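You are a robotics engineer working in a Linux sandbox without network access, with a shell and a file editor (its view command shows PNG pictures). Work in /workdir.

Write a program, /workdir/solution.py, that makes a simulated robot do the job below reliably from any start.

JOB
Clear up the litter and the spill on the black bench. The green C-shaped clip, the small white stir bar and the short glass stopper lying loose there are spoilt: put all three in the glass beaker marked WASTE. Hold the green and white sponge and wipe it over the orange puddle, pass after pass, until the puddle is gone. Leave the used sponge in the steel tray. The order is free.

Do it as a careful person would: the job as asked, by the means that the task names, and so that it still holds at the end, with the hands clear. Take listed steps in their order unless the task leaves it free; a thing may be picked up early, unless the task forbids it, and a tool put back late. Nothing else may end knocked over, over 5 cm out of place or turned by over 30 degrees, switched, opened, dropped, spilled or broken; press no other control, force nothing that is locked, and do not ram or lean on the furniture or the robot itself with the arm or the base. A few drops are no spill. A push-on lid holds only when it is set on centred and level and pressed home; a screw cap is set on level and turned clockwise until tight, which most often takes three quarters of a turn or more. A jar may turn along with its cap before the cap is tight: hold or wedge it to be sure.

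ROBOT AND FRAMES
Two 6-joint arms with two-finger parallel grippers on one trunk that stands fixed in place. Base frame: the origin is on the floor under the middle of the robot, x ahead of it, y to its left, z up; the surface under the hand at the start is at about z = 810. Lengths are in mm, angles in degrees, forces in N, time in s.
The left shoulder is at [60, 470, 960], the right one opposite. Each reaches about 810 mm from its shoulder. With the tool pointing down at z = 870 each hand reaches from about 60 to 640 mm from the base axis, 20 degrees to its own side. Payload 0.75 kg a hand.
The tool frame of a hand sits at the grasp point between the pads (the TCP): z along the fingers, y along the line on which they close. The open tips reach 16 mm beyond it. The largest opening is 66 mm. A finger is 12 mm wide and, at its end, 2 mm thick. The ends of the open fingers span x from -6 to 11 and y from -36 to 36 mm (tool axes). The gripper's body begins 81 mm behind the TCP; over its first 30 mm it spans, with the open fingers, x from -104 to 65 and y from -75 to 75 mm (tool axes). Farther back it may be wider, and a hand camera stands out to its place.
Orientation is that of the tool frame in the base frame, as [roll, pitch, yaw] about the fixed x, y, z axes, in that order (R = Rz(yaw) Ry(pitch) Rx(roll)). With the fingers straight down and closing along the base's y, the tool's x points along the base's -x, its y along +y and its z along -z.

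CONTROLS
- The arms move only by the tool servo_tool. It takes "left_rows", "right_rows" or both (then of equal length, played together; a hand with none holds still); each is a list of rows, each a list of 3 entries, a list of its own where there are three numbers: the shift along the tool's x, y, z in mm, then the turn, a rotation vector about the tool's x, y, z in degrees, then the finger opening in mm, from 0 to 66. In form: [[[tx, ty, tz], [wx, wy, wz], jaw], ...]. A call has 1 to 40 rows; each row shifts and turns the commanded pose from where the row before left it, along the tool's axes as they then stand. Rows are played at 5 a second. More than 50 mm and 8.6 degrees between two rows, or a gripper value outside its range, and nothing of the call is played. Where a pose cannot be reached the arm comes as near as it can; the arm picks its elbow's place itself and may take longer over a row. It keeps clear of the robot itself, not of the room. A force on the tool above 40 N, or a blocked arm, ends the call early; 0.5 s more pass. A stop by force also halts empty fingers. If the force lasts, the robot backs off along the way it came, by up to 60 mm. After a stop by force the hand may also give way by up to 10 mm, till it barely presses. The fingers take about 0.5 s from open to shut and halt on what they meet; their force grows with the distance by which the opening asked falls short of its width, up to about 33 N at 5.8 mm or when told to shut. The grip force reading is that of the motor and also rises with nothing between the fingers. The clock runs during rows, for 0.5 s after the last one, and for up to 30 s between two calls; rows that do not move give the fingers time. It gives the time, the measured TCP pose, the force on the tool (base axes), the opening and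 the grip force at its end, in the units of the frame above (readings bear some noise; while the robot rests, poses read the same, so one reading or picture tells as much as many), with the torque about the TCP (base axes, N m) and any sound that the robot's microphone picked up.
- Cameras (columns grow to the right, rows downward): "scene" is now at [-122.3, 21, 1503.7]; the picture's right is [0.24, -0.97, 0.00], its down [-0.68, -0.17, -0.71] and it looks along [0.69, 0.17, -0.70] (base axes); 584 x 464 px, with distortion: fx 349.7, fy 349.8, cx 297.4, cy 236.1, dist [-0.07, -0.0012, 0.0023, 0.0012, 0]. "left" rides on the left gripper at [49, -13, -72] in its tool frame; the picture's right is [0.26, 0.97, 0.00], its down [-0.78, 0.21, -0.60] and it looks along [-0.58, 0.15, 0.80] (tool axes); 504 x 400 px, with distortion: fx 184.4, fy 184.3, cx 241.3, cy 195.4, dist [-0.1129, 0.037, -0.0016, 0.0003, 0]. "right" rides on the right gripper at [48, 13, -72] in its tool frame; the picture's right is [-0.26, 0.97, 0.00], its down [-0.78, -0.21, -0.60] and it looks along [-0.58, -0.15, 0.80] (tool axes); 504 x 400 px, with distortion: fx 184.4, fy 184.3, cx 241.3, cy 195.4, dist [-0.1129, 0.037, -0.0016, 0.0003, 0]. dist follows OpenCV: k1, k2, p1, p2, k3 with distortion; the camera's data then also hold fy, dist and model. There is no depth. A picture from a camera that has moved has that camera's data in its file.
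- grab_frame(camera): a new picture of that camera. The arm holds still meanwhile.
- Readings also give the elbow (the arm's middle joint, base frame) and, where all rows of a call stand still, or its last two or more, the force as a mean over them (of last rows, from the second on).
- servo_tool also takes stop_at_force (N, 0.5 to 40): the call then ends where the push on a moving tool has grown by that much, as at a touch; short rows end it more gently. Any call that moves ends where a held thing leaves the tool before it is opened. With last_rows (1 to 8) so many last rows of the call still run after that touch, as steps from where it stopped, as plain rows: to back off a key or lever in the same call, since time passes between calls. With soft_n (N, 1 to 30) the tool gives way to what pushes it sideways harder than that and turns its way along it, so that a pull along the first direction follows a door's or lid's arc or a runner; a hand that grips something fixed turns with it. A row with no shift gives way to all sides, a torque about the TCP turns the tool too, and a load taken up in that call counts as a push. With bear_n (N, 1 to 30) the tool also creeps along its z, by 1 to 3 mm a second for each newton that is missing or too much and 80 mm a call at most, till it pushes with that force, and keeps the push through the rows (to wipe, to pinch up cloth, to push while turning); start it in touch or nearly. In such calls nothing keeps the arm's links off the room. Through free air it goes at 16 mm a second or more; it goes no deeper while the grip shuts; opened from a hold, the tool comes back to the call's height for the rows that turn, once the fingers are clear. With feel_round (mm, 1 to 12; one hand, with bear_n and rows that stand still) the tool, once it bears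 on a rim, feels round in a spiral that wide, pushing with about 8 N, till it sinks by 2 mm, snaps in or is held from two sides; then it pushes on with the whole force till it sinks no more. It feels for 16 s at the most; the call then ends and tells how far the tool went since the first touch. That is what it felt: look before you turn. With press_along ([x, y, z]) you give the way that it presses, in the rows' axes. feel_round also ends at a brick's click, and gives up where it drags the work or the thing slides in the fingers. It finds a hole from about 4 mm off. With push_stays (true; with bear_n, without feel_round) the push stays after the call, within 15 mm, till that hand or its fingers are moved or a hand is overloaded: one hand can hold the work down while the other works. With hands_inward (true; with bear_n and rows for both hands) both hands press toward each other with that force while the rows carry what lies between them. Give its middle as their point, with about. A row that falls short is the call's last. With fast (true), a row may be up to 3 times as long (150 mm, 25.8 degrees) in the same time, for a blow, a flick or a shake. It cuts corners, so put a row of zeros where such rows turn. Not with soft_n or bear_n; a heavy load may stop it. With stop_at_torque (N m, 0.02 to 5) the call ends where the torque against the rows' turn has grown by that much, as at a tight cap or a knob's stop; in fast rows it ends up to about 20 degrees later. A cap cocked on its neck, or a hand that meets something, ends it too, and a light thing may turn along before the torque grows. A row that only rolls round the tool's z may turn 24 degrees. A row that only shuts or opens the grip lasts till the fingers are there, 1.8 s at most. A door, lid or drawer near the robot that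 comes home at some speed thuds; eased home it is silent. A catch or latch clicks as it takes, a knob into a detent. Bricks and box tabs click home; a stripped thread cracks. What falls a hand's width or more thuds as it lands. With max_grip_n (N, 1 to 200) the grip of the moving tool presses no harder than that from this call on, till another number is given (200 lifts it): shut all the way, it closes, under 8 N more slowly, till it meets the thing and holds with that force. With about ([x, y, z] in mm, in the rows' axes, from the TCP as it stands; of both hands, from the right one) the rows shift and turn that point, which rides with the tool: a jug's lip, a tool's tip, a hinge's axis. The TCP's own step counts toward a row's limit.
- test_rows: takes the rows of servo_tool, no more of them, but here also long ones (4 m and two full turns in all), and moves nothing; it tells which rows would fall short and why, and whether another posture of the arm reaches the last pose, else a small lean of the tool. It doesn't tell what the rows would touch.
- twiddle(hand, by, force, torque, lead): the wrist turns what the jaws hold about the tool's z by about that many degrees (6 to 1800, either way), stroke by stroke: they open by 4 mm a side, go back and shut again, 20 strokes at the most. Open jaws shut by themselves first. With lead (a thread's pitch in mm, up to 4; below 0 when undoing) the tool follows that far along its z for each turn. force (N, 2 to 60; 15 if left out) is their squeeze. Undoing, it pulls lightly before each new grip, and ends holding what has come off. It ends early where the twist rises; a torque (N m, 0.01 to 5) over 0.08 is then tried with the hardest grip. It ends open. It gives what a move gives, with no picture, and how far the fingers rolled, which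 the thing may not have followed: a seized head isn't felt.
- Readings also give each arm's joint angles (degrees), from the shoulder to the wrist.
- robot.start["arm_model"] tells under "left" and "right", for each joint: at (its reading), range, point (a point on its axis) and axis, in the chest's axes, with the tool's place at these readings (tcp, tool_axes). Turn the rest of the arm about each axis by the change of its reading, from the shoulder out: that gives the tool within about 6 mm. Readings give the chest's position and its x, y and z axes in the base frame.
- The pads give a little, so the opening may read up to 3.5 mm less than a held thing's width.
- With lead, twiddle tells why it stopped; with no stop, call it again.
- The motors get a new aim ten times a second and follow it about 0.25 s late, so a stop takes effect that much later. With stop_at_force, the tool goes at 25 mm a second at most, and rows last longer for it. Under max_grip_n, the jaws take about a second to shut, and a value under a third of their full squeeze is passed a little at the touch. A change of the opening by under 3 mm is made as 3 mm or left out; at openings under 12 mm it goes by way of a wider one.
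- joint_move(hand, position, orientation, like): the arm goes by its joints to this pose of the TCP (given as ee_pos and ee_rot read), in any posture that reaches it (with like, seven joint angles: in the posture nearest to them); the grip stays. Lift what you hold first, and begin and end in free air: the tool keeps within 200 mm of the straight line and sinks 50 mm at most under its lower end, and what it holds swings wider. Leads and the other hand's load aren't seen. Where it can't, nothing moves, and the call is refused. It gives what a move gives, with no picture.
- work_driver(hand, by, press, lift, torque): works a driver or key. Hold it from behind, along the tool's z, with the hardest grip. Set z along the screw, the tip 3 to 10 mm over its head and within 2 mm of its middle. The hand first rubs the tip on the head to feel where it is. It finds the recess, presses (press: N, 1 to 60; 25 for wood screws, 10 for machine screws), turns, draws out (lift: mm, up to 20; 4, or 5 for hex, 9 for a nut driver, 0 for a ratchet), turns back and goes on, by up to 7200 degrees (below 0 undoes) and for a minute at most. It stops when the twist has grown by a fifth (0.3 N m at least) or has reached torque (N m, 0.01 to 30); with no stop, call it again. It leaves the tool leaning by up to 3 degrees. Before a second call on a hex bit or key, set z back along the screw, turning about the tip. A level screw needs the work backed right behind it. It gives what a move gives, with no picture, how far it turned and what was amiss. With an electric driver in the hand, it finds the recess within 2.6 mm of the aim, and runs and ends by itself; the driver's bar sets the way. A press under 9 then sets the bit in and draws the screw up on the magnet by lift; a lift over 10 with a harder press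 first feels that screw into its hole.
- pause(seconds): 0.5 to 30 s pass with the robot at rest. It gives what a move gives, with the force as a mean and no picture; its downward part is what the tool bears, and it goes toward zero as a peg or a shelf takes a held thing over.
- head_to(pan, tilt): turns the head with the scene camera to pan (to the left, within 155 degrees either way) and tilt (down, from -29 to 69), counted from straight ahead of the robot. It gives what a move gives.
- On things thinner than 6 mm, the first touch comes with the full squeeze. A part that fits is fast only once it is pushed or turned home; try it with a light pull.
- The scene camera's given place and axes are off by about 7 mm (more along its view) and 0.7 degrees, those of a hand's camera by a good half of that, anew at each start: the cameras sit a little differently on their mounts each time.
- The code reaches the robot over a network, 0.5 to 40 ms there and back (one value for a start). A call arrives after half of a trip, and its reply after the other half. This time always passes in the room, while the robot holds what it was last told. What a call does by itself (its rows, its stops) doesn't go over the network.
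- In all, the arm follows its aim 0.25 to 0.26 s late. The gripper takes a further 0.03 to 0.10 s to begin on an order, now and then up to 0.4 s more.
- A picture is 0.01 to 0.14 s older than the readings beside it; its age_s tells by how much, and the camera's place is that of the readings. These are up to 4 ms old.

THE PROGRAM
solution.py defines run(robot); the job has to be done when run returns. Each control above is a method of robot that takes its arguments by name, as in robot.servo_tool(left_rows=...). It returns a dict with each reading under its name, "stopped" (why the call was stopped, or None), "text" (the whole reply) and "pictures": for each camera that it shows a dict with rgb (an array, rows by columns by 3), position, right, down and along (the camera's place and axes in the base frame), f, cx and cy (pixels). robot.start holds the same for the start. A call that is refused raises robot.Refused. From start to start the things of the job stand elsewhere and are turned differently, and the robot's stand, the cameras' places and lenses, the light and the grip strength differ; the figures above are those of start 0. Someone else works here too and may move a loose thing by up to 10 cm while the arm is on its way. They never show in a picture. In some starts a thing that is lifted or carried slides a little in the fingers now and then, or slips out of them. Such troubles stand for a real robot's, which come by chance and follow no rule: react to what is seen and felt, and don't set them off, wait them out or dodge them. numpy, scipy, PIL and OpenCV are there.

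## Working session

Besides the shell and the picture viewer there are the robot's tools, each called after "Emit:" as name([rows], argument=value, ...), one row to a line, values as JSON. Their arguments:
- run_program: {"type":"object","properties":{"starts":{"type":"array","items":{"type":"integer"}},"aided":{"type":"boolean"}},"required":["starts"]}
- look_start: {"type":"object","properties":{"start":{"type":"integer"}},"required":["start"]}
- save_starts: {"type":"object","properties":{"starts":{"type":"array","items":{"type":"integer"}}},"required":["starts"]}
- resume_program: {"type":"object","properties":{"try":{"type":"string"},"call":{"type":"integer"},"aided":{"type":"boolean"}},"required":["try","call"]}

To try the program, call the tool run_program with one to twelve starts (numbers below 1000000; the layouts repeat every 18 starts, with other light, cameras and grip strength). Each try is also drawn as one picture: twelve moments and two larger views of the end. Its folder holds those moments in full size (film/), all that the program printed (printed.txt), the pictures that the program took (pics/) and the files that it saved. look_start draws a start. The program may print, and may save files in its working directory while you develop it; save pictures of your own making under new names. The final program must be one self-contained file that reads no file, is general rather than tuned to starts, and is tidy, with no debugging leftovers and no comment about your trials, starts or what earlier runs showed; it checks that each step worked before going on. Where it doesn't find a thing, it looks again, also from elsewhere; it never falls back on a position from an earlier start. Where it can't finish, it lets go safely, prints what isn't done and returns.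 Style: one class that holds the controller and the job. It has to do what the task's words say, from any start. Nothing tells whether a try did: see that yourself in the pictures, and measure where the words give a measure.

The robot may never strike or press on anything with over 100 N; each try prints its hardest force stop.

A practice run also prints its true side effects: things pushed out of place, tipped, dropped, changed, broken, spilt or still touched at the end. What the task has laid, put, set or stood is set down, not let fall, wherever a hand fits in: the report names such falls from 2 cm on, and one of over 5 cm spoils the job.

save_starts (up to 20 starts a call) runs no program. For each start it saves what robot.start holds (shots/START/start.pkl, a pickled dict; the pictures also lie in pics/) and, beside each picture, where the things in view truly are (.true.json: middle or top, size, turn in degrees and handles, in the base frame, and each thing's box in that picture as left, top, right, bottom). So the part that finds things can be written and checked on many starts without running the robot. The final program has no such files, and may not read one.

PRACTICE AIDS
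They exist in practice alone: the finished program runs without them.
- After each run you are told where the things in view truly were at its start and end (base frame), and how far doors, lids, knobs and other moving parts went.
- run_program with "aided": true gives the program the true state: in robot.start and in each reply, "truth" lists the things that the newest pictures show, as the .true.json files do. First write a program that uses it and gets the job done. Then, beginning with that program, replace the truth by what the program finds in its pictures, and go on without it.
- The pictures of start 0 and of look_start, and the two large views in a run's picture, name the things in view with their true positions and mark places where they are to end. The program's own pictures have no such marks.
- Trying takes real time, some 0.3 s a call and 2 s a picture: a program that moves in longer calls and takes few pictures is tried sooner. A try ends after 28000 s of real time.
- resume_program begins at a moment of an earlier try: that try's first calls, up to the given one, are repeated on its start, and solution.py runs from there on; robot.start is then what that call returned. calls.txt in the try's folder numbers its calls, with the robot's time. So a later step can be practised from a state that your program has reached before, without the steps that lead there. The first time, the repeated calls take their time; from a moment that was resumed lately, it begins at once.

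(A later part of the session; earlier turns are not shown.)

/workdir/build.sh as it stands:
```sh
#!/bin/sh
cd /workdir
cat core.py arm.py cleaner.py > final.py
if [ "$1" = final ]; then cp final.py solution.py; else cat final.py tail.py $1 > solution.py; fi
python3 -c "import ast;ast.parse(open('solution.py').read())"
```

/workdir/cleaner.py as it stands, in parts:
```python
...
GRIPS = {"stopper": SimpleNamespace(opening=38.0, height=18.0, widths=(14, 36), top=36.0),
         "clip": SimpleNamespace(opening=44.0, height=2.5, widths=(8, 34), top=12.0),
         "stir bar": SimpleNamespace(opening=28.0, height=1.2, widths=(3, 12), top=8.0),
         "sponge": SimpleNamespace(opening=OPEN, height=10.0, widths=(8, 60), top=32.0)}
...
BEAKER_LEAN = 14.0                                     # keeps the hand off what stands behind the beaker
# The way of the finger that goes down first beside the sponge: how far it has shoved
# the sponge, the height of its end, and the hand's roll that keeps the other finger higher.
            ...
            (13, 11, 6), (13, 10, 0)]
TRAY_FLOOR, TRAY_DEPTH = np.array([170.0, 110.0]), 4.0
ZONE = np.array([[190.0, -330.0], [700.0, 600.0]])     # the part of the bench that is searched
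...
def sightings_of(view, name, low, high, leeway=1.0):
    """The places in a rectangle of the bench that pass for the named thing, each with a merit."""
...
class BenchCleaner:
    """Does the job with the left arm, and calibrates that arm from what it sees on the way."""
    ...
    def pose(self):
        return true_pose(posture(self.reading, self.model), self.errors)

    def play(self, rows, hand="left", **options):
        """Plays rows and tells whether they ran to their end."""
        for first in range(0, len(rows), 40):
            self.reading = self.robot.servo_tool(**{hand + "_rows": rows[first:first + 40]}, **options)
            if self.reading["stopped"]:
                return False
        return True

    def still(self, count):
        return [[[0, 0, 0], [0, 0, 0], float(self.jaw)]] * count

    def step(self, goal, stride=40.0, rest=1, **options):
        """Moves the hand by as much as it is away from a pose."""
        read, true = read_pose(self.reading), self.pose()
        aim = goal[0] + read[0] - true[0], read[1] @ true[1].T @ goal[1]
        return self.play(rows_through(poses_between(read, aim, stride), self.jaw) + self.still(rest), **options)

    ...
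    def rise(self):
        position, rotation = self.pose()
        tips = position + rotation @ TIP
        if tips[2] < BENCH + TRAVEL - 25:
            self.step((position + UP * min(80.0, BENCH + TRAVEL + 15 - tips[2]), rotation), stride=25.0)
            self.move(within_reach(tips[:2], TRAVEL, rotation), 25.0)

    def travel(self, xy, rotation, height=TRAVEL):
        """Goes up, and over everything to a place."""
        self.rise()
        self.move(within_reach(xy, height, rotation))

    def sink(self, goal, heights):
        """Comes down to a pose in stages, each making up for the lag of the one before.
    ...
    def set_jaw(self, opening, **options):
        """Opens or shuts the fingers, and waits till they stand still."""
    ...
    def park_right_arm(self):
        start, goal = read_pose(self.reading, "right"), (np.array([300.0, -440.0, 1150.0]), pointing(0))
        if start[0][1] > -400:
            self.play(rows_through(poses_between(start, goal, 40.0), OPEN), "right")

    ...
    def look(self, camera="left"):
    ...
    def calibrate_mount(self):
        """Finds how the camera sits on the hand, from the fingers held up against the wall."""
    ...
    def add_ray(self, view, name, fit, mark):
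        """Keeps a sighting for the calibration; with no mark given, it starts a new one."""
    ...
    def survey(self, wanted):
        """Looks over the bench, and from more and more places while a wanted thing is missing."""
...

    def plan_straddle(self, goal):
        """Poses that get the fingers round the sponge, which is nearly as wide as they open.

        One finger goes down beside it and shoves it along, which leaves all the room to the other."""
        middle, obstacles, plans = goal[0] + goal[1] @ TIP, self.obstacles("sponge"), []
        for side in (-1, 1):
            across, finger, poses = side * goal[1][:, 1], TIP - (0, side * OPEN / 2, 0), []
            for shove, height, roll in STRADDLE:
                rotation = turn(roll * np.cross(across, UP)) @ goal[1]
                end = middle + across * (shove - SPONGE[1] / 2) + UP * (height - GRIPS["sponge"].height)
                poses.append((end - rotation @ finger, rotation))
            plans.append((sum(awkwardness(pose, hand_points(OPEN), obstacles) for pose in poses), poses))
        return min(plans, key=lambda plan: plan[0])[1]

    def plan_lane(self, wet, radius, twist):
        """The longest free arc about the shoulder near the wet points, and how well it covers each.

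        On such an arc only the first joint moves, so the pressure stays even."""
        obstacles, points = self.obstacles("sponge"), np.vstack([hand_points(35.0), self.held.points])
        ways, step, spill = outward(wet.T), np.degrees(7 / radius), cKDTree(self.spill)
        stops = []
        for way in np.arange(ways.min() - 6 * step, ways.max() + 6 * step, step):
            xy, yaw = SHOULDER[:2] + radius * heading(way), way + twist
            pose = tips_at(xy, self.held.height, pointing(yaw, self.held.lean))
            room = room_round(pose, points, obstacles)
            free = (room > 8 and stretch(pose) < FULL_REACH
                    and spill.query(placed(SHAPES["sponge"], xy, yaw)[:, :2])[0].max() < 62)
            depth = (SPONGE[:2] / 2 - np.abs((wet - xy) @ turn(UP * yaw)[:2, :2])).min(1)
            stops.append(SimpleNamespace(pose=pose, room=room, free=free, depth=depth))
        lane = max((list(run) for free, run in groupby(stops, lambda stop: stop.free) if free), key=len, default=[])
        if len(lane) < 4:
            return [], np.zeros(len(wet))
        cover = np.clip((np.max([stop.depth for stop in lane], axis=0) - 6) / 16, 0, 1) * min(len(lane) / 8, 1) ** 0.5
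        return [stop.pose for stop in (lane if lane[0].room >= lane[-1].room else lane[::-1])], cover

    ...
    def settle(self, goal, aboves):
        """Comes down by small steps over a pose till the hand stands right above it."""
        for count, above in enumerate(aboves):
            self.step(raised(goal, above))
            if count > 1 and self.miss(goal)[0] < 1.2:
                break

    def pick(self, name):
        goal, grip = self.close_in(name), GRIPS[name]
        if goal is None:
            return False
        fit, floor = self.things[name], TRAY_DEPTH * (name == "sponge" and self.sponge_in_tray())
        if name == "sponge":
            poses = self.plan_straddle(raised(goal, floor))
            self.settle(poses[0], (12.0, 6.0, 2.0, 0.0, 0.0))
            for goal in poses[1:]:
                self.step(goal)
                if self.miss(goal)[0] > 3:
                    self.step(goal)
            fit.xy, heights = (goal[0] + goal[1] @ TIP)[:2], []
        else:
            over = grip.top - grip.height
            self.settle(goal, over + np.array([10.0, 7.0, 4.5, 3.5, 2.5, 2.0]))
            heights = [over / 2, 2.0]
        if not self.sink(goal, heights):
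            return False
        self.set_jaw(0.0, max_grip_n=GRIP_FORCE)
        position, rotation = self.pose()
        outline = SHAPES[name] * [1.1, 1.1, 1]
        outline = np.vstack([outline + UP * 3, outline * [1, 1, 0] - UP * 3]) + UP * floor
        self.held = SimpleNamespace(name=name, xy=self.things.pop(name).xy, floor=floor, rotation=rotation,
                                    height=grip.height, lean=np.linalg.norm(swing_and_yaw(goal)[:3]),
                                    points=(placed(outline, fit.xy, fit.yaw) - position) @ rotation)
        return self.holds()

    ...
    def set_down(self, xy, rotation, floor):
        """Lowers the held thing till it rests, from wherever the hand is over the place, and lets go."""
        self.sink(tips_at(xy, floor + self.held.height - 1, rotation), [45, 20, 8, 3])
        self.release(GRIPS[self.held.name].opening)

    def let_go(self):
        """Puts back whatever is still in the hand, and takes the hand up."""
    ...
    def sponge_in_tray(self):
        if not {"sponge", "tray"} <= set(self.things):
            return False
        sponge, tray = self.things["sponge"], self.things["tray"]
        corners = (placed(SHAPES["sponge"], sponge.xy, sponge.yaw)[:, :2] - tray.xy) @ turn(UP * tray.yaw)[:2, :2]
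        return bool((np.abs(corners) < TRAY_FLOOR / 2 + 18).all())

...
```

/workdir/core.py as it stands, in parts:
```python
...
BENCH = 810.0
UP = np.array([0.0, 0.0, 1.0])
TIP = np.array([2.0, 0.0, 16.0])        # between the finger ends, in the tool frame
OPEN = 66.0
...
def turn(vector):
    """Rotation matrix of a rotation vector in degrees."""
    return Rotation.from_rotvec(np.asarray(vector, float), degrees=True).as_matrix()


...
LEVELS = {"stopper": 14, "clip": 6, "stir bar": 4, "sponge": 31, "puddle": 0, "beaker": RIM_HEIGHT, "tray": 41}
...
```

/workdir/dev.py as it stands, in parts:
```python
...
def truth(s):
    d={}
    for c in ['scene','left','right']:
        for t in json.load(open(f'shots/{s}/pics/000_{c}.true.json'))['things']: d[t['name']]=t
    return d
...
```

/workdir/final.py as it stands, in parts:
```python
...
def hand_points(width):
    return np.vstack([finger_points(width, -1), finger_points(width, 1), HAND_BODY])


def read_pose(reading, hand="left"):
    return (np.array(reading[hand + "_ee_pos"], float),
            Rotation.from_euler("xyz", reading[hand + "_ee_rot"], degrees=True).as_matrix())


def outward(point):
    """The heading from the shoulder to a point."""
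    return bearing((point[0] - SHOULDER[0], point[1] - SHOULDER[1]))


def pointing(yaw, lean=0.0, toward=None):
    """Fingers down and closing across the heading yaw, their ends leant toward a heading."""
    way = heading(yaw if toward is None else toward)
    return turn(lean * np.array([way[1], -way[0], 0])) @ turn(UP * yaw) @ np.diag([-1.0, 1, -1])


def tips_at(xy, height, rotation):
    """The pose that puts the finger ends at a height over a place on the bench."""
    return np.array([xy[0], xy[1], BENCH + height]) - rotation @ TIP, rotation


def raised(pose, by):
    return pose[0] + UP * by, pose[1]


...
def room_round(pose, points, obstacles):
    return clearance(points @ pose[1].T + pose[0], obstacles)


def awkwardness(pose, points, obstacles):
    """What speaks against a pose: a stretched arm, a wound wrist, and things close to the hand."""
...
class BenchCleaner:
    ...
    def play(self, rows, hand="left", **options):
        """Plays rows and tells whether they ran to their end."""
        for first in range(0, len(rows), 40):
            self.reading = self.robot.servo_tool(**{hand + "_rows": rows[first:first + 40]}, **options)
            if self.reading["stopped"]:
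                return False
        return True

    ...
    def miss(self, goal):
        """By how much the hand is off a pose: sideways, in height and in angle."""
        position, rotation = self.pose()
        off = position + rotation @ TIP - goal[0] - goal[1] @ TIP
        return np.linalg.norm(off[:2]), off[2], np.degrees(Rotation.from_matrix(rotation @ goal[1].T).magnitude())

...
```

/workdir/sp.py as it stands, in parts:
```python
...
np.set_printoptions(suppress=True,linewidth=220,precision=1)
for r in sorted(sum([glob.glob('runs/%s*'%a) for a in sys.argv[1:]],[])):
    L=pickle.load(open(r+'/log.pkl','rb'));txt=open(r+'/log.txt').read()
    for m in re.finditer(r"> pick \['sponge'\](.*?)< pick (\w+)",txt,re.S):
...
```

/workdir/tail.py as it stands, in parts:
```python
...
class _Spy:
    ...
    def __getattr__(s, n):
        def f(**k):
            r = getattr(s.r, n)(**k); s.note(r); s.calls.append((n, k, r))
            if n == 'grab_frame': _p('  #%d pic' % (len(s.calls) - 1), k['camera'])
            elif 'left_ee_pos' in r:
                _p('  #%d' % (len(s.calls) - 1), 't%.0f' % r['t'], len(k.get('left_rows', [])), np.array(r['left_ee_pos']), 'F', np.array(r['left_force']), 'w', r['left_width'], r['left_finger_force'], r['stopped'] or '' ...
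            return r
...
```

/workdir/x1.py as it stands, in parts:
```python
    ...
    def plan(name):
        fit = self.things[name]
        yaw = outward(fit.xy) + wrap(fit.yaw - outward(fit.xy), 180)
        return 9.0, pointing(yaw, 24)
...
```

```bash
cd /workdir && python3 - <<'E'
s=open('cleaner.py').read()
def rep(a,b,cnt=1):
    global s
    assert s.count(a)==cnt,(a,s.count(a))
    s=s.replace(a,b)
def between(a,b,new):
    global s
    i=s.index(a);j=s.index(b,i)
    s=s[:i]+new+s[j:]
between('# The way of the finger that goes down','TRAY_FLOOR,','''# One finger goes down beside the sponge and then shoves it along: its end's way from the
# sponge's side and its height, and the roll that at first keeps the other finger higher.
SHOVE, SHOVE_HEIGHT, SHOVE_ROLL = (-8.0, 11.0), 26.0, 20.0
SNUG = 60.0                                            # opening at which both fingers just touch the sponge
''')
between('    def plan_straddle(self, goal):','    def plan_lane(self','''    def plan_shove(self, goal):
        """The first and last pose of the shove, on the side of the sponge that has more room."""
        middle = goal[0] + goal[1] @ TIP + UP * (SHOVE_HEIGHT - GRIPS["sponge"].height)
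        obstacles, plans = self.obstacles("sponge"), []
        for side in (-1, 1):
            across, finger, poses = side * goal[1][:, 1], TIP - (0, side * OPEN / 2, 0), []
            for shove, roll in zip(SHOVE, (SHOVE_ROLL, 0)):
                rotation = turn(roll * np.cross(across, UP)) @ goal[1]
                poses.append((middle + across * (shove - OPEN / 2) - rotation @ finger, rotation))
            plans.append((sum(awkwardness(pose, hand_points(OPEN), obstacles) for pose in poses), poses))
        return min(plans, key=lambda plan: plan[0])[1]

''')
between('    def pick(self, name):','        self.set_jaw(0.0, max_grip_n','''    def straddle(self, goal):
        """Gets the fingers round the sponge, which is as wide as they open. Gives the pose for the grasp.

        While one finger shoves the sponge, the other comes down right past its far edge."""
        first, last = self.plan_shove(goal)
        self.settle(first, (30.0, 24.0, 20.0, 18.0, 17.0))
        self.sink(first, [8.0, 2.0])
        self.step(last, stride=1.5)
        position, rotation = self.pose()
        goal = tips_at(position + rotation @ TIP, (goal[0] + goal[1] @ TIP)[2] - BENCH, goal[1])
        self.set_jaw(SNUG)
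        return goal

    def pick(self, name):
        goal, grip = self.close_in(name), GRIPS[name]
        if goal is None:
            return False
        fit, floor = self.things[name], TRAY_DEPTH * (name == "sponge" and self.sponge_in_tray())
        over = grip.top - grip.height
        if name == "sponge":
            goal = self.straddle(raised(goal, floor))
            fit.xy = (goal[0] + goal[1] @ TIP)[:2]
        else:
            self.settle(goal, over + np.array([10.0, 7.0, 4.5, 3.5, 2.5, 2.0]))
        if not self.sink(goal, [over / 2 if name != "sponge" else 7.0, 2.0]):
            return False
''')
open('cleaner.py','w').write(s)
E
cat > x2.py <<'E'
def _work(self):
    self.park_right_arm(); self.reading = self.robot.head_to(pan=12, tilt=50)
    self.calibrate_mount(); self.survey(list(LEVELS))
    rng = np.random.default_rng(int(self.robot.start['left_ee_pos'][0] * 10))
    home = self.things['sponge'].xy.copy(); yaw0 = self.things['sponge'].yaw
    ci = self.close_in
    for k in range(12):
        err = np.array([0, [0, 3, -3][k % 3], 0]); dz = [0, 0, 0, 2, 2, 2, -2, -2, -2, 0, 0, 0][k]
        def close_in(n):
            g = ci(n)
            return None if g is None else (g[0] + g[1] @ err + UP * dz, g[1])
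        self.close_in = close_in
        n0 = len(self.robot.calls); ok = self.pick('sponge')
        tops = [t['top_z'] for c in self.robot.calls[n0:] for t in c[2].get('truth', []) if t['name'] == 'sponge']
        if not ok: print(k, 'pick failed', tops[-9:]); self.let_go(); self.survey(['sponge']); 
        if 'sponge' not in self.things and not ok: break
        if not ok: continue
        w = self.reading['left_width']; self.rise(); t = self.robot.truth['sponge']; p, R = self.pose()
        if k == 0: self.look()
        print(k, 'err', err[1], dz, 'lean %.0f' % self.held.lean, 'w', w, self.reading['left_width'], 'tops', [int(z - 842) for z in tops[-11:]], 'over tips %.0f %.0f' % (t['centre'][2] - (p + R @ TIP)[2], t['top_z'] - t['centre'][2]))
        if w < 26: self.look(); break
        best = None
        for _ in range(30):
            xy = home + rng.uniform(-25, 25, 2); yaw = outward(xy) + rng.uniform(-100, 100); R = pointing(yaw, self.held.lean)
            room = room_round(tips_at(xy, 10, R), np.vstack([hand_points(66.), self.held.points]), self.obstacles('sponge'))
            if best is None or min(room, 30) > best[0]: best = (min(room, 30), xy, R, yaw)
        _, xy, R, yaw = best
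        self.travel(xy, R); self.set_down(xy, R, 0)
        self.things['sponge'] = SimpleNamespace(xy=xy, yaw=yaw, mark=None, view=self.things['tray'].view, ray=None)
        v = self.look(); b = self.things.pop('sponge'); fits = sightings_of(v, 'sponge', xy - 120, xy + 120)
        if not fits: print('lost'); break
        self.add_ray(v, 'sponge', fits[0], None); self.things['sponge'] = fits[0]
BenchCleaner.work = _work
E
./build.sh x2.py
```

```text
(no output)
```

Emit:
run_program(starts=[10,7,17], aided=true)

```text
start 10: the program ran to its end; ended at 160 s after 120 calls; force stops 0; side effects: sponge is still touched; picture: runs/012_start10/film.png
truly, at the start (base frame, mm): joint clip middle [268.0, 251.0, 816.0], turned -167.0 degrees; waste beaker middle [560.0, 305.0, 863.0], turned 52.0 degrees; stir bar middle [347.0, 69.0, 814.0], turned 31.0 degrees; glass stopper middle [253.0, 183.0, 828.0], turned 180.0 degrees; sponge middle [336.0, 375.0, 826.0]; steel tray top [305.0, -100.0, 813.0], turned -90.0 degrees; drying frame middle [520.0, -672.0, 928.0], turned -90.0 degrees; record sheet middle [525.0, 575.0, 810.0], its own corners [[382.0, 688.0, 810.0], [371.0, 478.0, 810.0], [668.0, 462.0, 810.0], [679.0, 672.0, 810.0]], 100% lying open
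truly, at the end (base frame, mm): joint clip middle [268.0, 251.0, 816.0], turned -167.0 degrees; waste beaker middle [560.0, 305.0, 863.0], turned 52.0 degrees; stir bar middle [347.0, 69.0, 814.0], turned 31.0 degrees; glass stopper middle [253.0, 183.0, 828.0], turned 180.0 degrees; sponge middle [347.0, 349.0, 991.0]; steel tray top [305.0, -100.0, 813.0], turned -90.0 degrees; drying frame middle [520.0, -672.0, 928.0], turned -90.0 degrees; record sheet middle [525.0, 575.0, 810.0], its own corners [[382.0, 688.0, 810.0], [371.0, 478.0, 810.0], [668.0, 462.0, 810.0], [679.0, 672.0, 810.0]], 100% lying open; calculator 0 key middle [521.0, 123.0, 826.0], slid to -0.0 (shut 0.0, open 2.0); calculator 1 key middle [545.0, 120.0, 828.0], slid to -0.0 (shut 0.0, open 2.0); calculator point key middle [517.0, 94.0, 826.0], slid to -0.0 (shut 0.0, open 2.0); calculator 4 key middle [568.0, 117.0, 830.0], slid to -0.0 (shut 0.0, open 2.0); calculator 2 key middle [540.0, 91.0, 828.0], slid to -0.0 (shut 0.0, open 2.0); calculator equals key middle [513.0, 65.0, 826.0], slid to -0.0 (shut 0.0, open 2.0); calculator 7 key middle [591.0, 114.0, 832.0], slid to -0.0 (shut 0.0, open 2.0); calculator 5 key middle [564.0, 88.0, 830.0], slid to -0.0 (shut 0.0, open 2.0)
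truly, parts that move: calculator 0 key slides from 0 (shut) to 2 (open) mm: -0 at the start, -0 to -0 on the way, -0 at the end; calculator 1 key slides from 0 (shut) to 2 (open) mm: -0 at the start, -0 to -0 on the way, -0 at the end; calculator point key slides from 0 (shut) to 2 (open) mm: -0 at the start, -0 to -0 on the way, -0 at the end; calculator 4 key slides from 0 (shut) to 2 (open) mm: -0 at the start, -0 to -0 on the way, -0 at the end; calculator 2 key slides from 0 (shut) to 2 (open) mm: -0 at the start, -0 to -0 on the way, -0 at the end; calculator 7 key slides from 0 (shut) to 2 (open) mm: -0 at the start, -0 to -0 on the way, -0 at the end; calculator equals key slides from 0 (shut) to 2 (open) mm: -0 at the start, -0 to -0 on the way, -0 at the end; calculator 5 key slides from 0 (shut) to 2 (open) mm: -0 at the start, -0 to -0 on the way, -0 at the end
0 err 0 0 lean 16 w 31.5 25.3 tops [0, 0, 0, 1, 1, 0, 0, 1, 1, 1, 1] over tips -4 22
1 err 3 0 lean 16 w 30.4 22.9 tops [0, 0, 0, 0, 1, 0, 1, 1, 1, 1, 1] over tips -7 20
2 err -3 0 lean 16 w 30.8 24.6 tops [0, 0, 0, 0, 1, 0, 0, 1, 1, 0, 0] over tips -4 21
lost
Not done: the stopper is not known to be in the beaker; the clip is not known to be in the beaker; the stir bar is not known to be in the beaker; the puddle is not wiped up; the sponge is not in the tray

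start 7: the program ran to its end; ended at 105 s after 76 calls; force stops 0; side effects: sponge tipped; sponge is still touched; sponge was laid on the spill, not wiped over it; picture: runs/012_start7/film.png
truly, at the start (base frame, mm): joint clip middle [253.0, 229.0, 816.0], turned 1.0 degrees; waste beaker middle [497.0, 290.0, 863.0], turned 85.0 degrees; stir bar middle [307.0, 174.0, 814.0], turned 3.0 degrees; glass stopper middle [308.0, 2.0, 828.0], turned 132.0 degrees; sponge middle [301.0, 345.0, 826.0]; steel tray top [305.0, -150.0, 813.0], turned -90.0 degrees; drying frame middle [520.0, -722.0, 928.0], turned -90.0 degrees; calculator 0 key middle [521.0, 73.0, 826.0], slid to -0.0 (shut 0.0, open 2.0)
truly, at the end (base frame, mm): joint clip middle [253.0, 229.0, 816.0], turned 1.0 degrees; waste beaker middle [497.0, 290.0, 863.0], turned 85.0 degrees; stir bar middle [307.0, 174.0, 814.0], turned 3.0 degrees; glass stopper middle [308.0, 2.0, 828.0], turned 132.0 degrees; sponge middle [332.0, 381.0, 1009.0]; steel tray top [305.0, -150.0, 813.0], turned -90.0 degrees; record sheet middle [525.0, 525.0, 810.0], its own corners [[382.0, 638.0, 810.0], [371.0, 428.0, 810.0], [668.0, 412.0, 810.0], [679.0, 622.0, 810.0]], 100% lying open; drying frame middle [520.0, -722.0, 928.0], turned -90.0 degrees; calculator 0 key middle [521.0, 73.0, 826.0], slid to -0.0 (shut 0.0, open 2.0); calculator 1 key middle [545.0, 70.0, 828.0], slid to -0.0 (shut 0.0, open 2.0); wide-mouth bottle middle [740.0, 360.0, 917.0], turned -130.0 degrees; calculator point key middle [517.0, 44.0, 826.0], slid to -0.0 (shut 0.0, open 2.0); calculator 4 key middle [568.0, 67.0, 830.0], slid to -0.0 (shut 0.0, open 2.0); measuring cylinder middle [735.0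, 482.0, 890.0], turned -130.0 degrees; calculator 2 key middle [540.0, 41.0, 828.0], slid to -0.0 (shut 0.0, open 2.0); calculator 7 key middle [591.0, 64.0, 832.0], slid to -0.0 (shut 0.0, open 2.0)
truly, parts that move: calculator 0 key slides from 0 (shut) to 2 (open) mm: -0 at the start, -0 to -0 on the way, -0 at the end; calculator 1 key slides from 0 (shut) to 2 (open) mm: -0 at the start, -0 to -0 on the way, -0 at the end; calculator point key slides from 0 (shut) to 2 (open) mm: -0 at the start, -0 to -0 on the way, -0 at the end; calculator 4 key slides from 0 (shut) to 2 (open) mm: -0 at the start, -0 to -0 on the way, -0 at the end; calculator 2 key slides from 0 (shut) to 2 (open) mm: -0 at the start, -0 to -0 on the way, -0 at the end; calculator 7 key slides from 0 (shut) to 2 (open) mm: -0 at the start, -0 to -0 on the way, -0 at the end; calculator 5 key slides from 0 (shut) to 2 (open) mm: -0 at the start, -0 to -0 on the way, -0 at the end; calculator equals key slides from 0 (shut) to 2 (open) mm: -0 at the start, -0 to -0 on the way, -0 at the end
0 err 0 0 lean 32 w 33.2 8.0 tops [0, 0, 0, 13, 13, 13, 6, 4, 5, 5, 5] over tips -13 46
1 err 3 0 lean 32 w 19.9 19.9 tops [0, 0, 0, 0, 33, 33, 33, 33, 33, 34, 34] over tips 22 33
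Not done: the stopper is not known to be in the beaker; the clip is not known to be in the beaker; the stir bar is not known to be in the beaker; the puddle is not wiped up; the sponge is not in the tray

start 17: the program ran to its end; ended at 576 s after 443 calls; force stops 0; side effects: none; picture: runs/012_start17/film.png
truly, at the start (base frame, mm): joint clip middle [267.0, 120.0, 816.0], turned 157.0 degrees; waste beaker middle [485.0, 392.0, 863.0], turned -98.0 degrees; stir bar middle [426.0, 35.0, 814.0], turned -133.0 degrees; glass stopper middle [277.0, 52.0, 828.0], turned 98.0 degrees; sponge middle [288.0, 400.0, 826.0]; steel tray top [305.0, -100.0, 813.0], turned -90.0 degrees; drying frame middle [520.0, -672.0, 928.0], turned -90.0 degrees; record sheet middle [525.0, 575.0, 810.0], its own corners [[382.0, 688.0, 810.0], [371.0, 478.0, 810.0], [668.0, 462.0, 810.0], [679.0, 672.0, 810.0]], 100% lying open; crystallising dish middle [765.0, 518.0, 1156.0], turned -153.0 degrees; wide-mouth bottle middle [740.0, 410.0, 917.0], turned -130.0 degrees; dropping bottle middle [793.0, 598.0, 1182.0], turned -139.0 degrees
truly, at the end (base frame, mm): joint clip middle [267.0, 120.0, 816.0], turned 157.0 degrees; waste beaker middle [485.0, 392.0, 863.0], turned -98.0 degrees; glass stopper middle [277.0, 52.0, 828.0], turned 98.0 degrees; sponge middle [263.0, 371.0, 826.0]; steel tray top [305.0, -100.0, 813.0], turned -90.0 degrees; drying frame middle [520.0, -672.0, 928.0], turned -90.0 degrees; record sheet middle [525.0, 575.0, 810.0], its own corners [[382.0, 688.0, 810.0], [371.0, 478.0, 810.0], [668.0, 462.0, 810.0], [679.0, 672.0, 810.0]], 100% lying open; calculator 0 key middle [521.0, 123.0, 826.0], slid to -0.0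 (shut 0.0, open 2.0); calculator 1 key middle [545.0, 120.0, 828.0], slid to -0.0 (shut 0.0, open 2.0); calculator point key middle [517.0, 94.0, 826.0], slid to -0.0 (shut 0.0, open 2.0); calculator 2 key middle [540.0, 91.0, 828.0], slid to -0.0 (shut 0.0, open 2.0); calculator 4 key middle [568.0, 117.0, 830.0], slid to -0.0 (shut 0.0, open 2.0); calculator equals key middle [513.0, 65.0, 826.0], slid to -0.0 (shut 0.0, open 2.0); calculator 5 key middle [564.0, 88.0, 830.0], slid to -0.0 (shut 0.0, open 2.0); calculator 3 key middle [536.0, 62.0, 828.0], slid to -0.0 (shut 0.0, open 2.0); calculator 7 key middle [591.0, 114.0, 832.0], slid to -0.0 (shut 0.0, open 2.0)
truly, parts that move: calculator 0 key slides from 0 (shut) to 2 (open) mm: -0 at the start, -0 to -0 on the way, -0 at the end; calculator 1 key slides from 0 (shut) to 2 (open) mm: -0 at the start, -0 to -0 on the way, -0 at the end; calculator point key slides from 0 (shut) to 2 (open) mm: -0 at the start, -0 to -0 on the way, -0 at the end; calculator 4 key slides from 0 (shut) to 2 (open) mm: -0 at the start, -0 to -0 on the way, -0 at the end; calculator 2 key slides from 0 (shut) to 2 (open) mm: -0 at the start, -0 to -0 on the way, -0 at the end; calculator 7 key slides from 0 (shut) to 2 (open) mm: -0 at the start, -0 to -0 on the way, -0 at the end; calculator equals key slides from 0 (shut) to 2 (open) mm: -0 at the start, -0 to -0 on the way, -0 at the end; calculator 5 key slides from 0 (shut) to 2 (open) mm: -0 at the start, -0 to -0 on the way, -0 at the end
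0 err 0 0 lean 16 w 32.2 29.4 tops [0, 0, 0, 0, 0, 0, 0, 0, 0, 0, 0] over tips -1 21
1 err 3 0 lean 16 w 32.5 25.7 tops [0, 0, 0, 0, 0, 0, 0, 1, 1, 1, 1] over tips -4 21
2 err -3 0 lean 16 w 32.9 6.8 tops [0, 0, 0, 8, 8, 4, 1, 2, 2, 2, 2] over tips -21 45
3 err 0 2 lean 16 w 31.0 24.8 tops [0, 0, 0, 0, 0, 1, 1, 1, 1, 1, 1] over tips -7 21
4 err 3 2 lean 16 w 29.1 15.5 tops [0, 0, 0, 0, 0, 0, 0, 0, 0, 0, 0] over tips -12 26
5 err -3 2 lean 16 w 29.1 23.2 tops [0, 0, 0, 0, 0, 0, 0, 1, 0, 1, 1] over tips -7 23
6 err 0 -2 lean 16 w 34.4 28.2 tops [0, 0, 0, 0, 0, 0, 0, 0, 1, 1, 1] over tips -1 20
7 err 3 -2 lean 16 w 33.8 27.9 tops [0, 0, 0, 0, 0, 0, 0, 0, 0, 1, 1] over tips -1 21
8 err -3 -2 lean 16 w 34.7 27.6 tops [0, 0, 0, 0, 0, 0, 0, 1, 1, 1, 1] over tips -2 23
9 err 0 0 lean 16 w 32.5 25.7 tops [0, 0, 0, 0, 0, 0, 0, 1, 1, 0, 1] over tips -5 21
10 err 3 0 lean 16 w 32.5 26.0 tops [0, 0, 0, 0, 0, 0, 1, 1, 1, 1, 1] over tips -4 20
11 err -3 0 lean 16 w 31.9 24.8 tops [0, 0, 0, 0, 0, 0, 0, 0, 0, 0, 0] over tips -5 25
Not done: the stopper is not known to be in the beaker; the clip is not known to be in the beaker; the stir bar is not known to be in the beaker; the puddle is not wiped up; the sponge is not in the tray
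```

```bash
cd /workdir && cat > sp2.py <<'E'
import pickle,glob,sys,re,numpy as np
from final import *
np.set_printoptions(suppress=True,linewidth=220,precision=1)
r=glob.glob('runs/%s*'%sys.argv[1])[0];L=pickle.load(open(r+'/log.pkl','rb'));txt=re.sub(r'\n +miss',' miss',open(r+'/log.txt').read())
for n in range(int(sys.argv[2]),int(sys.argv[3])+1):
    c=L[n][2];t=[t for t in c.get('truth',[]) if t['name']=='sponge']
    if L[n][0]!='servo_tool': continue
    p,R=read_pose(c);m=re.search(r'#%d t.*?(miss.*)?\n'%n,txt).group(1) or ''
    y=R[:,1]*[1,1,0];y/=np.linalg.norm(y);tip=p+R@TIP
    s='' if not t else 'across %.1f along %.1f z %.0f top %.0f'%((t[0]['centre']-tip)@y,(t[0]['centre']-tip)@np.cross(y,UP),t[0]['centre'][2]-810,t[0]['top_z']-810)
    print(n,len(L[n][1].get('left_rows',[])),'roll %.1f'%np.degrees(np.arcsin(R[2,1])),'w',c['left_width'],c['left_finger_force'],s,re.sub(' +',' ',m))
E
grep -n "pick\|set_down" runs/012_start7/log.txt | head; python3 sp2.py 012_start7 20 76; grep -E "sight|^ +sponge" runs/012_start7/log.txt | cut -c1-140
```

```text
37:> pick ['sponge']
79:< pick True
90:> set_down [0]
109:< set_down None
111:> pick ['sponge']
155:< pick True
20 2 roll 2.6 w 66.1 0.1 across 0.9 along -2.2 z 16 top 32 miss [0.9 6.7 1.5] tip z 148.7 reach 239
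22 3 roll 3.0 w 66.1 0.1 across 1.7 along -4.0 z 16 top 32 miss [2.8 1.4 1.2] tip z 78.4 reach 198
24 2 roll 2.7 w 66.1 0.1 across 4.6 along -4.5 z 16 top 32 miss [2.3 0.4 0.7] tip z 46.4 reach 183
26 5 roll 21.7 w 66.1 0.0 across 12.6 along 0.2 z 16 top 32 miss [ 8.3 -6.5 0.8] tip z 60.8 reach 211
27 2 roll 22.0 w 66.1 0.0 across 16.5 along -5.6 z 16 top 32 miss [ 1.5 -1. 0.4] tip z 60.3 reach 216
28 2 roll 22.1 w 66.1 0.0 across 17.9 along -7.3 z 16 top 32 miss [1. 2.1 0.4] tip z 59.3 reach 216
29 2 roll 21.2 w 66.1 0.1 across 21.5 along -9.9 z 16 top 32 miss [4.9 3.4 0.7] tip z 48.7 reach 213
30 2 roll 21.8 w 66.1 0.2 across 17.3 along -6.2 z 16 top 32 miss [ 1.7 -0.6 0.7] tip z 38.7 reach 208
31 2 roll 21.3 w 66.1 0.1 across 19.6 along -5.8 z 16 top 32 miss [0.7 0.4 0.2] tip z 37.7 reach 208
32 21 roll 2.0 w 66.1 0.2 across 6.7 along -2.3 z 22 top 45 miss [ 3.4 -2.9 1. ] tip z 23.1 reach 174
33 3 roll 2.0 w 60.2 1.6 across 7.4 along -1.2 z 22 top 45 
34 2 roll 1.4 w 60.2 1.3 across 9.6 along -1.8 z 22 top 45 miss [4.4 6.8 1.4] tip z 23.8 reach 171
35 2 roll 1.9 w 60.2 1.4 across 9.5 along -0.3 z 18 top 38 miss [1.7 2.7 0.8] tip z 14.7 reach 168
36 2 roll 1.4 w 60.2 1.7 across 8.5 along -0.0 z 17 top 36 miss [0.6 0.5 0.4] tip z 10.5 reach 167
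37 3 roll 1.3 w 36.8 9.2 across 10.0 along 0.3 z 17 top 37 
38 3 roll 1.4 w 33.2 9.9 across 9.0 along 0.3 z 16 top 37 
39 3 roll 1.4 w 33.2 10.3 across 9.0 along 0.1 z 16 top 37 
40 5 roll 1.7 w 8.0 11.2 across 14.4 along 4.3 z 62 top 107 miss [ 10.1 -13.2 3.3] tip z 75.9 reach 199
41 4 roll 2.3 w 8.0 11.5 across 11.9 along 4.3 z 158 top 204 miss [ 4. -3.8 1. ] tip z 171.2 reach 259
43 9 roll 3.7 w 8.0 11.1 across 12.9 along 10.2 z 175 top 221 miss [ 5.3 12.6 2.5] tip z 187.6 reach 288
44 10 roll 2.3 w 8.0 11.4 across 15.7 along 8.1 z 46 top 91 miss [7.3 4.2 1.6] tip z 58.2 reach 215
45 4 roll 2.1 w 8.0 11.5 across 19.9 along 6.0 z 24 top 57 miss [2.3 2.7 0.7] tip z 31.7 reach 202
46 2 roll 1.8 w 8.0 11.0 across 20.7 along 4.7 z 18 top 45 miss [1.8 2.7 0.4] tip z 19.7 reach 198
47 2 roll 2.0 w 8.0 11.1 across 20.7 along 4.1 z 17 top 42 miss [2.7 3.5 1. ] tip z 15.5 reach 196
48 3 roll 2.0 w 65.1 0.2 across 38.1 along 2.9 z 17 top 46 
49 5 roll -0.6 w 66.1 0.1 across 39.8 along 3.6 z 16 top 32 miss [ 8.5 -16.1 3.7] tip z 77.6 reach 224
50 4 roll 2.6 w 66.1 0.0 across 33.1 along -0.2 z 16 top 32 miss [ 3.2 -1.3 1.2] tip z 173.7 reach 279
52 3 roll 2.9 w 66.1 0.0 across 0.7 along 1.0 z 16 top 32 miss [1.7 7.6 1.6] tip z 182.6 reach 314
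53 3 roll 1.9 w 66.1 0.0 across -1.5 along 1.2 z 16 top 32 miss [3.7 4.7 0.6] tip z 146.7 reach 297
55 3 roll 1.5 w 66.1 0.0 across 1.5 along 3.0 z 16 top 32 miss [3.2 1. 0.9] tip z 78.0 reach 260
57 2 roll 1.0 w 66.1 0.0 across 3.2 along 1.4 z 16 top 32 miss [1.9 0.4 0.5] tip z 46.4 reach 248
59 5 roll -19.1 w 66.1 0.0 across -4.2 along 2.4 z 16 top 32 miss [ 4. -2.9 0.4] tip z 64.4 reach 315
60 2 roll -19.5 w 66.1 0.0 across -7.3 along 3.2 z 16 top 32 miss [0.9 1. 0.4] tip z 62.3 reach 317
61 2 roll -18.6 w 66.1 0.0 across -10.7 along 3.5 z 16 top 32 miss [2.8 1.5 0.5] tip z 58.8 reach 317
62 2 roll -18.7 w 66.1 0.1 across -9.4 along 3.1 z 16 top 32 miss [1.7 0.7 0.3] tip z 56.0 reach 316
63 2 roll -19.1 w 66.1 0.1 across -7.9 along 3.6 z 16 top 32 miss [ 0.2 -0.8 0.1] tip z 53.4 reach 315
64 2 roll -19.3 w 66.1 0.0 across -7.5 along 3.9 z 16 top 32 miss [ 0.2 -0.3 0.3] tip z 45.0 reach 313
65 2 roll -18.8 w 66.1 0.0 across -7.6 along 4.6 z 16 top 32 miss [ 1.2 -0.3 0.5] tip z 39.0 reach 310
66 2 roll -19.1 w 66.1 0.0 across -6.5 along 4.5 z 16 top 32 miss [ 1.2 -1. 0. ] tip z 36.2 reach 310
67 20 roll -0.9 w 66.1 0.0 across -6.4 along 2.1 z 33 top 65 miss [ 2.4 -6.7 2. ] tip z 19.3 reach 235
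68 3 roll -0.4 w 59.1 0.0 across -5.8 along 1.2 z 33 top 65 
69 2 roll 0.6 w 59.1 0.0 across -6.2 along 0.7 z 33 top 65 miss [1.2 1.7 0.4] tip z 18.7 reach 231
70 2 roll 2.3 w 59.1 0.4 across -7.5 along 0.6 z 32 top 65 miss [2.7 4.8 1.4] tip z 16.8 reach 227
71 2 roll 1.3 w 59.1 0.0 across -5.1 along 2.1 z 33 top 65 miss [1.1 0.4 0.4] tip z 10.4 reach 227
72 3 roll 1.1 w 19.9 11.1 across 7.1 along 1.3 z 33 top 66 
73 3 roll 1.1 w 19.9 11.3 across 7.1 along 1.4 z 33 top 66 
74 5 roll -0.7 w 19.9 11.3 across 5.0 along 3.2 z 103 top 136 miss [ 7.7 -9.4 2.2] tip z 80.7 reach 251
75 4 roll 1.6 w 19.9 11.0 across 2.5 along 4.1 z 199 top 232 miss [3.2 1.7 0.9] tip z 176.7 reach 306
    sponge [299.8 343.8] grain 1.4 yaw 163 grown 1.7 misfit 0.25 merit 0.74 whole 1 ERR [-1.2 -1.2]
   sight 1.1 sponge [300.8 343.4] grain 1.1 yaw 163 grown 0.6 misfit 0.35 merit 0.47 whole 0 ERR [-0.2 -1.6]
   sight 0.3 sponge [301.  343.6] grain 0.8 yaw 163 grown 0.7 misfit 0.26 merit 0.47 whole 0 ERR [ 0.  -1.4]
   sight 0.6 sponge [299.7 343.9] grain 0.7 yaw 164 grown 0.6 misfit 0.52 merit 0.90 whole 1 ERR [-1.3 -1.1]
   sight 0.4 sponge [340. 384.] grain 1.1 yaw 115 grown 0.5 misfit 0.29 merit 0.48 whole 0 ERR [-1. -1.]
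   sight 0.6 sponge [340.6 384. ] grain 0.8 yaw 115 grown 0.4 misfit 0.49 merit 0.46 whole 0 ERR [-0.4 -1. ]
   sight 0.4 sponge [340.5 384.4] grain 0.7 yaw 115 grown 0.2 misfit 0.71 merit 0.87 whole 1 ERR [-0.5 -0.6]
```

```bash
cd /workdir && python3 sp2.py 012_start10 100 120
```

```text
100 20 roll -0.1 w 66.0 0.0 across 2.2 along 4.1 z 16 top 32 miss [ 2.7 -8.5 2.3] tip z 17.5 reach 254
101 3 roll 0.3 w 59.0 2.0 across 2.5 along 4.5 z 16 top 32 
102 2 roll 0.9 w 59.0 1.6 across 1.3 along 4.6 z 16 top 33 miss [1. 0.3 0.2] tip z 17.3 reach 247
103 2 roll 1.4 w 59.0 2.2 across 1.5 along 4.6 z 16 top 32 miss [0.8 3.6 0.6] tip z 15.6 reach 244
104 2 roll 1.9 w 59.0 2.3 across 1.8 along 4.6 z 16 top 32 miss [1.6 3.6 1.1] tip z 13.6 reach 242
105 2 roll 1.2 w 59.0 1.5 across 2.8 along 4.8 z 16 top 33 miss [ 0.7 -0.3 0.3] tip z 9.7 reach 242
106 3 roll 1.0 w 36.1 8.4 across 2.9 along 4.6 z 16 top 33 
107 3 roll 1.1 w 31.7 10.7 across 2.5 along 4.5 z 16 top 32 
108 3 roll 1.1 w 30.8 10.7 across 2.3 along 4.3 z 16 top 32 
109 5 roll -0.5 w 24.9 10.9 across 1.0 along 5.8 z 76 top 96 miss [ 6.3 -10.3 2.3] tip z 79.8 reach 273
110 4 roll 1.3 w 24.6 10.1 across -0.1 along 6.4 z 170 top 191 miss [ 1.3 -0.6 0.7] tip z 174.4 reach 330
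111 8 roll 2.0 w 24.6 10.8 across 1.9 along 7.4 z 179 top 199 miss [2.3 7.7 2. ] tip z 182.7 reach 392
112 10 roll 0.7 w 24.6 10.4 across 2.7 along 5.7 z 55 top 75 miss [4.1 4.8 1.2] tip z 58.8 reach 337
113 4 roll 0.1 w 24.6 10.5 across 2.4 along 5.4 z 24 top 44 miss [ 0.7 -1.5 0.2] tip z 27.5 reach 326
114 2 roll 0.3 w 25.1 11.0 across 2.1 along 6.2 z 18 top 35 miss [1.5 0.8 0.2] tip z 17.8 reach 325
115 2 roll 0.5 w 25.3 12.7 across 2.2 along 6.3 z 16 top 33 miss [1.4 0.8 0.5] tip z 12.8 reach 323
116 2 roll 0.2 w 25.5 13.0 across 2.7 along 5.5 z 16 top 33 miss [0.6 1.6 0.2] tip z 10.6 reach 323
117 3 roll -0.6 w 65.6 0.8 across 2.5 along 6.3 z 16 top 32 
118 5 roll -2.6 w 65.6 0.2 across 1.5 along 7.1 z 81 top 112 miss [ 6. -11.1 2.1] tip z 75.2 reach 345
119 4 roll -0.5 w 65.6 0.5 across 0.3 along 7.9 z 181 top 213 miss [0.7 1. 0.3] tip z 176.0 reach 394
```

```bash
cd /workdir && cat > x3.py <<'E'
def _st(self):
    t = self.robot.truth['sponge']; p, R = self.pose(); tip = p + R @ TIP; y = R[:, 1]
    return '[w%.0f tip%.0f c%.0f top%.0f acr%.0f alo%.0f F%.0f]' % (self.reading['left_width'], tip[2] - BENCH, t['centre'][2] - BENCH, t['top_z'] - BENCH, (t['centre'] - tip) @ y, (t['centre'] - tip) @ np.cross(y, UP), self.reading['left_force'][2])
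def _work(self):
    self.park_right_arm(); self.reading = self.robot.head_to(pan=12, tilt=50)
    self.calibrate_mount(); self.survey(list(LEVELS))
    for k, (opening, h, force) in enumerate([(54, 14, 13), (46, 14, 13), (54, 9, 13), (46, 9, 13), (58, 9, 13), (54, 9, 25), (38, 9, 25)]):
        GRIPS['sponge'].opening = opening; GRIPS['sponge'].height = h
        goal = self.close_in('sponge')
        if goal is None: print('lost'); break
        self.settle(goal, 32 - h + np.array([10.0, 7.0, 4.5, 3.5]))
        for a in (10, 4, 0, 0, 0): self.step(raised(goal, a), stride=15.0)
        out = [_st(self)]
        if k in (0, 2): self.look()
        self.set_jaw(0.0, max_grip_n=force); out.append(_st(self))
        self.step(raised(goal, 50)); out.append(_st(self))
        if k in (0, 2): self.look(); self.look('scene')
        self.play(self.still(10)); out.append(_st(self))
        for a in (20, 10, 6): self.step(raised(goal, a), stride=15.0)
        out.append(_st(self))
        self.set_jaw(OPEN); self.rise(); out.append(_st(self))
        print(opening, h, force, ' '.join(out))
        if self.robot.truth['sponge']['top_z'] > 848: break
BenchCleaner.work = _work
E
./build.sh x3.py
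```

```text
(no output)
```

Emit:
run_program(starts=[17,7], aided=true)

```text
start 17: the program ran to its end; ended at 106 s after 82 calls; force stops 0; side effects: sponge tipped; sponge was dropped, not set down; sponge was laid on the spill, not wiped over it; picture: runs/013_start17/film.png
truly, at the start (base frame, mm): joint clip middle [267.0, 120.0, 816.0], turned 157.0 degrees; waste beaker middle [485.0, 392.0, 863.0], turned -98.0 degrees; stir bar middle [426.0, 35.0, 814.0], turned -133.0 degrees; glass stopper middle [277.0, 52.0, 828.0], turned 98.0 degrees; sponge middle [288.0, 400.0, 826.0]; steel tray top [305.0, -100.0, 813.0], turned -90.0 degrees; drying frame middle [520.0, -672.0, 928.0], turned -90.0 degrees; record sheet middle [525.0, 575.0, 810.0], its own corners [[382.0, 688.0, 810.0], [371.0, 478.0, 810.0], [668.0, 462.0, 810.0], [679.0, 672.0, 810.0]], 100% lying open; crystallising dish middle [765.0, 518.0, 1156.0], turned -153.0 degrees; wide-mouth bottle middle [740.0, 410.0, 917.0], turned -130.0 degrees; dropping bottle middle [793.0, 598.0, 1182.0], turned -139.0 degrees
truly, at the end (base frame, mm): joint clip middle [267.0, 120.0, 816.0], turned 157.0 degrees; waste beaker middle [485.0, 392.0, 863.0], turned -98.0 degrees; stir bar middle [426.0, 35.0, 814.0], turned -133.0 degrees; glass stopper middle [277.0, 52.0, 828.0], turned 98.0 degrees; sponge middle [135.0, 436.0, 476.0]; steel tray top [305.0, -100.0, 813.0], turned -90.0 degrees; drying frame middle [520.0, -672.0, 928.0], turned -90.0 degrees; record sheet middle [525.0, 575.0, 810.0], its own corners [[382.0, 688.0, 810.0], [371.0, 478.0, 810.0], [668.0, 462.0, 810.0], [679.0, 672.0, 810.0]], 100% lying open; calculator 0 key middle [521.0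, 123.0, 826.0], slid to -0.0 (shut 0.0, open 2.0); calculator 1 key middle [545.0, 120.0, 828.0], slid to -0.0 (shut 0.0, open 2.0); calculator point key middle [517.0, 94.0, 826.0], slid to -0.0 (shut 0.0, open 2.0)
truly, parts that move: calculator 0 key slides from 0 (shut) to 2 (open) mm: -0 at the start, -0 to -0 on the way, -0 at the end; calculator 1 key slides from 0 (shut) to 2 (open) mm: -0 at the start, -0 to -0 on the way, -0 at the end; calculator point key slides from 0 (shut) to 2 (open) mm: -0 at the start, -0 to -0 on the way, -0 at the end; calculator 4 key slides from 0 (shut) to 2 (open) mm: -0 at the start, -0 to -0 on the way, -0 at the end; calculator 2 key slides from 0 (shut) to 2 (open) mm: -0 at the start, -0 to -0 on the way, -0 at the end; calculator 7 key slides from 0 (shut) to 2 (open) mm: -0 at the start, -0 to -0 on the way, -0 at the end; calculator equals key slides from 0 (shut) to 2 (open) mm: -0 at the start, -0 to -0 on the way, -0 at the end; calculator 5 key slides from 0 (shut) to 2 (open) mm: -0 at the start, -0 to -0 on the way, -0 at the end
54 14 13 [w54 tip13 c15 top34 acr6 alo1 F11] [w12 tip14 c14 top34 acr7 alo1 F17] [w0 tip52 c16 top32 acr12 alo3 F1] [w0 tip52 c16 top32 acr12 alo2 F1] [w0 tip21 c16 top33 acr-3 alo-1 F13] [w66 tip175 c16 top32 acr-43 alo-3 F-10]
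46 14 13 [w46 tip14 c13 top34 acr6 alo1 F22] [w13 tip13 c13 top35 acr6 alo1 F21] [w0 tip54 c-334 top-318 acr-70 alo-37 F-1] [w0 tip54 c-334 top-318 acr-70 alo-37 F-1] [w0 tip19 c-334 top-318 acr-101 alo-41 F7] [w66 tip174 c-334 top-318 acr-99 alo-39 F-9]
lost
Not done: the stopper is not known to be in the beaker; the clip is not known to be in the beaker; the stir bar is not known to be in the beaker; the puddle is not wiped up; the sponge is not in the tray

start 7: the program ran to its end; ended at 69 s after 53 calls; force stops 0; side effects: sponge was laid on the spill, not wiped over it; picture: runs/013_start7/film.png
truly, at the start (base frame, mm): joint clip middle [253.0, 229.0, 816.0], turned 1.0 degrees; waste beaker middle [497.0, 290.0, 863.0], turned 85.0 degrees; stir bar middle [307.0, 174.0, 814.0], turned 3.0 degrees; glass stopper middle [308.0, 2.0, 828.0], turned 132.0 degrees; sponge middle [301.0, 345.0, 826.0]; steel tray top [305.0, -150.0, 813.0], turned -90.0 degrees; drying frame middle [520.0, -722.0, 928.0], turned -90.0 degrees; calculator 0 key middle [521.0, 73.0, 826.0], slid to -0.0 (shut 0.0, open 2.0)
truly, at the end (base frame, mm): joint clip middle [253.0, 229.0, 816.0], turned 1.0 degrees; waste beaker middle [497.0, 290.0, 863.0], turned 85.0 degrees; stir bar middle [307.0, 174.0, 814.0], turned 3.0 degrees; glass stopper middle [308.0, 2.0, 828.0], turned 132.0 degrees; sponge middle [287.0, 348.0, 826.0]; steel tray top [305.0, -150.0, 813.0], turned -90.0 degrees; record sheet middle [525.0, 525.0, 810.0], its own corners [[382.0, 638.0, 810.0], [371.0, 428.0, 810.0], [668.0, 412.0, 810.0], [679.0, 622.0, 810.0]], 100% lying open; drying frame middle [520.0, -722.0, 928.0], turned -90.0 degrees; calculator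 0 key middle [521.0, 73.0, 826.0], slid to -0.0 (shut 0.0, open 2.0); calculator 1 key middle [545.0, 70.0, 828.0], slid to -0.0 (shut 0.0, open 2.0); calculator point key middle [517.0, 44.0, 826.0], slid to -0.0 (shut 0.0, open 2.0); calculator 4 key middle [568.0, 67.0, 830.0], slid to -0.0 (shut 0.0, open 2.0); calculator 2 key middle [540.0, 41.0, 828.0], slid to -0.0 (shut 0.0, open 2.0); calculator equals key middle [513.0, 15.0, 826.0], slid to -0.0 (shut 0.0, open 2.0); calculator 7 key middle [591.0, 64.0, 832.0], slid to -0.0 (shut 0.0, open 2.0); calculator 5 key middle [564.0, 38.0, 830.0], slid to -0.0 (shut 0.0, open 2.0)
truly, parts that move: calculator 0 key slides from 0 (shut) to 2 (open) mm: -0 at the start, -0 to -0 on the way, -0 at the end; calculator 1 key slides from 0 (shut) to 2 (open) mm: -0 at the start, -0 to -0 on the way, -0 at the end; calculator point key slides from 0 (shut) to 2 (open) mm: -0 at the start, -0 to -0 on the way, -0 at the end; calculator 4 key slides from 0 (shut) to 2 (open) mm: -0 at the start, -0 to -0 on the way, -0 at the end; calculator 2 key slides from 0 (shut) to 2 (open) mm: -0 at the start, -0 to -0 on the way, -0 at the end; calculator 7 key slides from 0 (shut) to 2 (open) mm: -0 at the start, -0 to -0 on the way, -0 at the end; calculator 5 key slides from 0 (shut) to 2 (open) mm: -0 at the start, -0 to -0 on the way, -0 at the end; calculator equals key slides from 0 (shut) to 2 (open) mm: -0 at the start, -0 to -0 on the way, -0 at the end
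54 14 13 [w54 tip13 c14 top35 acr2 alo-1 F9] [w13 tip14 c14 top35 acr2 alo-3 F13] [w0 tip46 c16 top32 acr2 alo7 F1] [w0 tip46 c16 top32 acr2 alo7 F1] [w0 tip22 c16 top34 acr2 alo-10 F6] [w66 tip174 c16 top32 acr5 alo-16 F-6]
lost
Not done: the stopper is not known to be in the beaker; the clip is not known to be in the beaker; the stir bar is not known to be in the beaker; the puddle is not wiped up; the sponge is not in the tray
```

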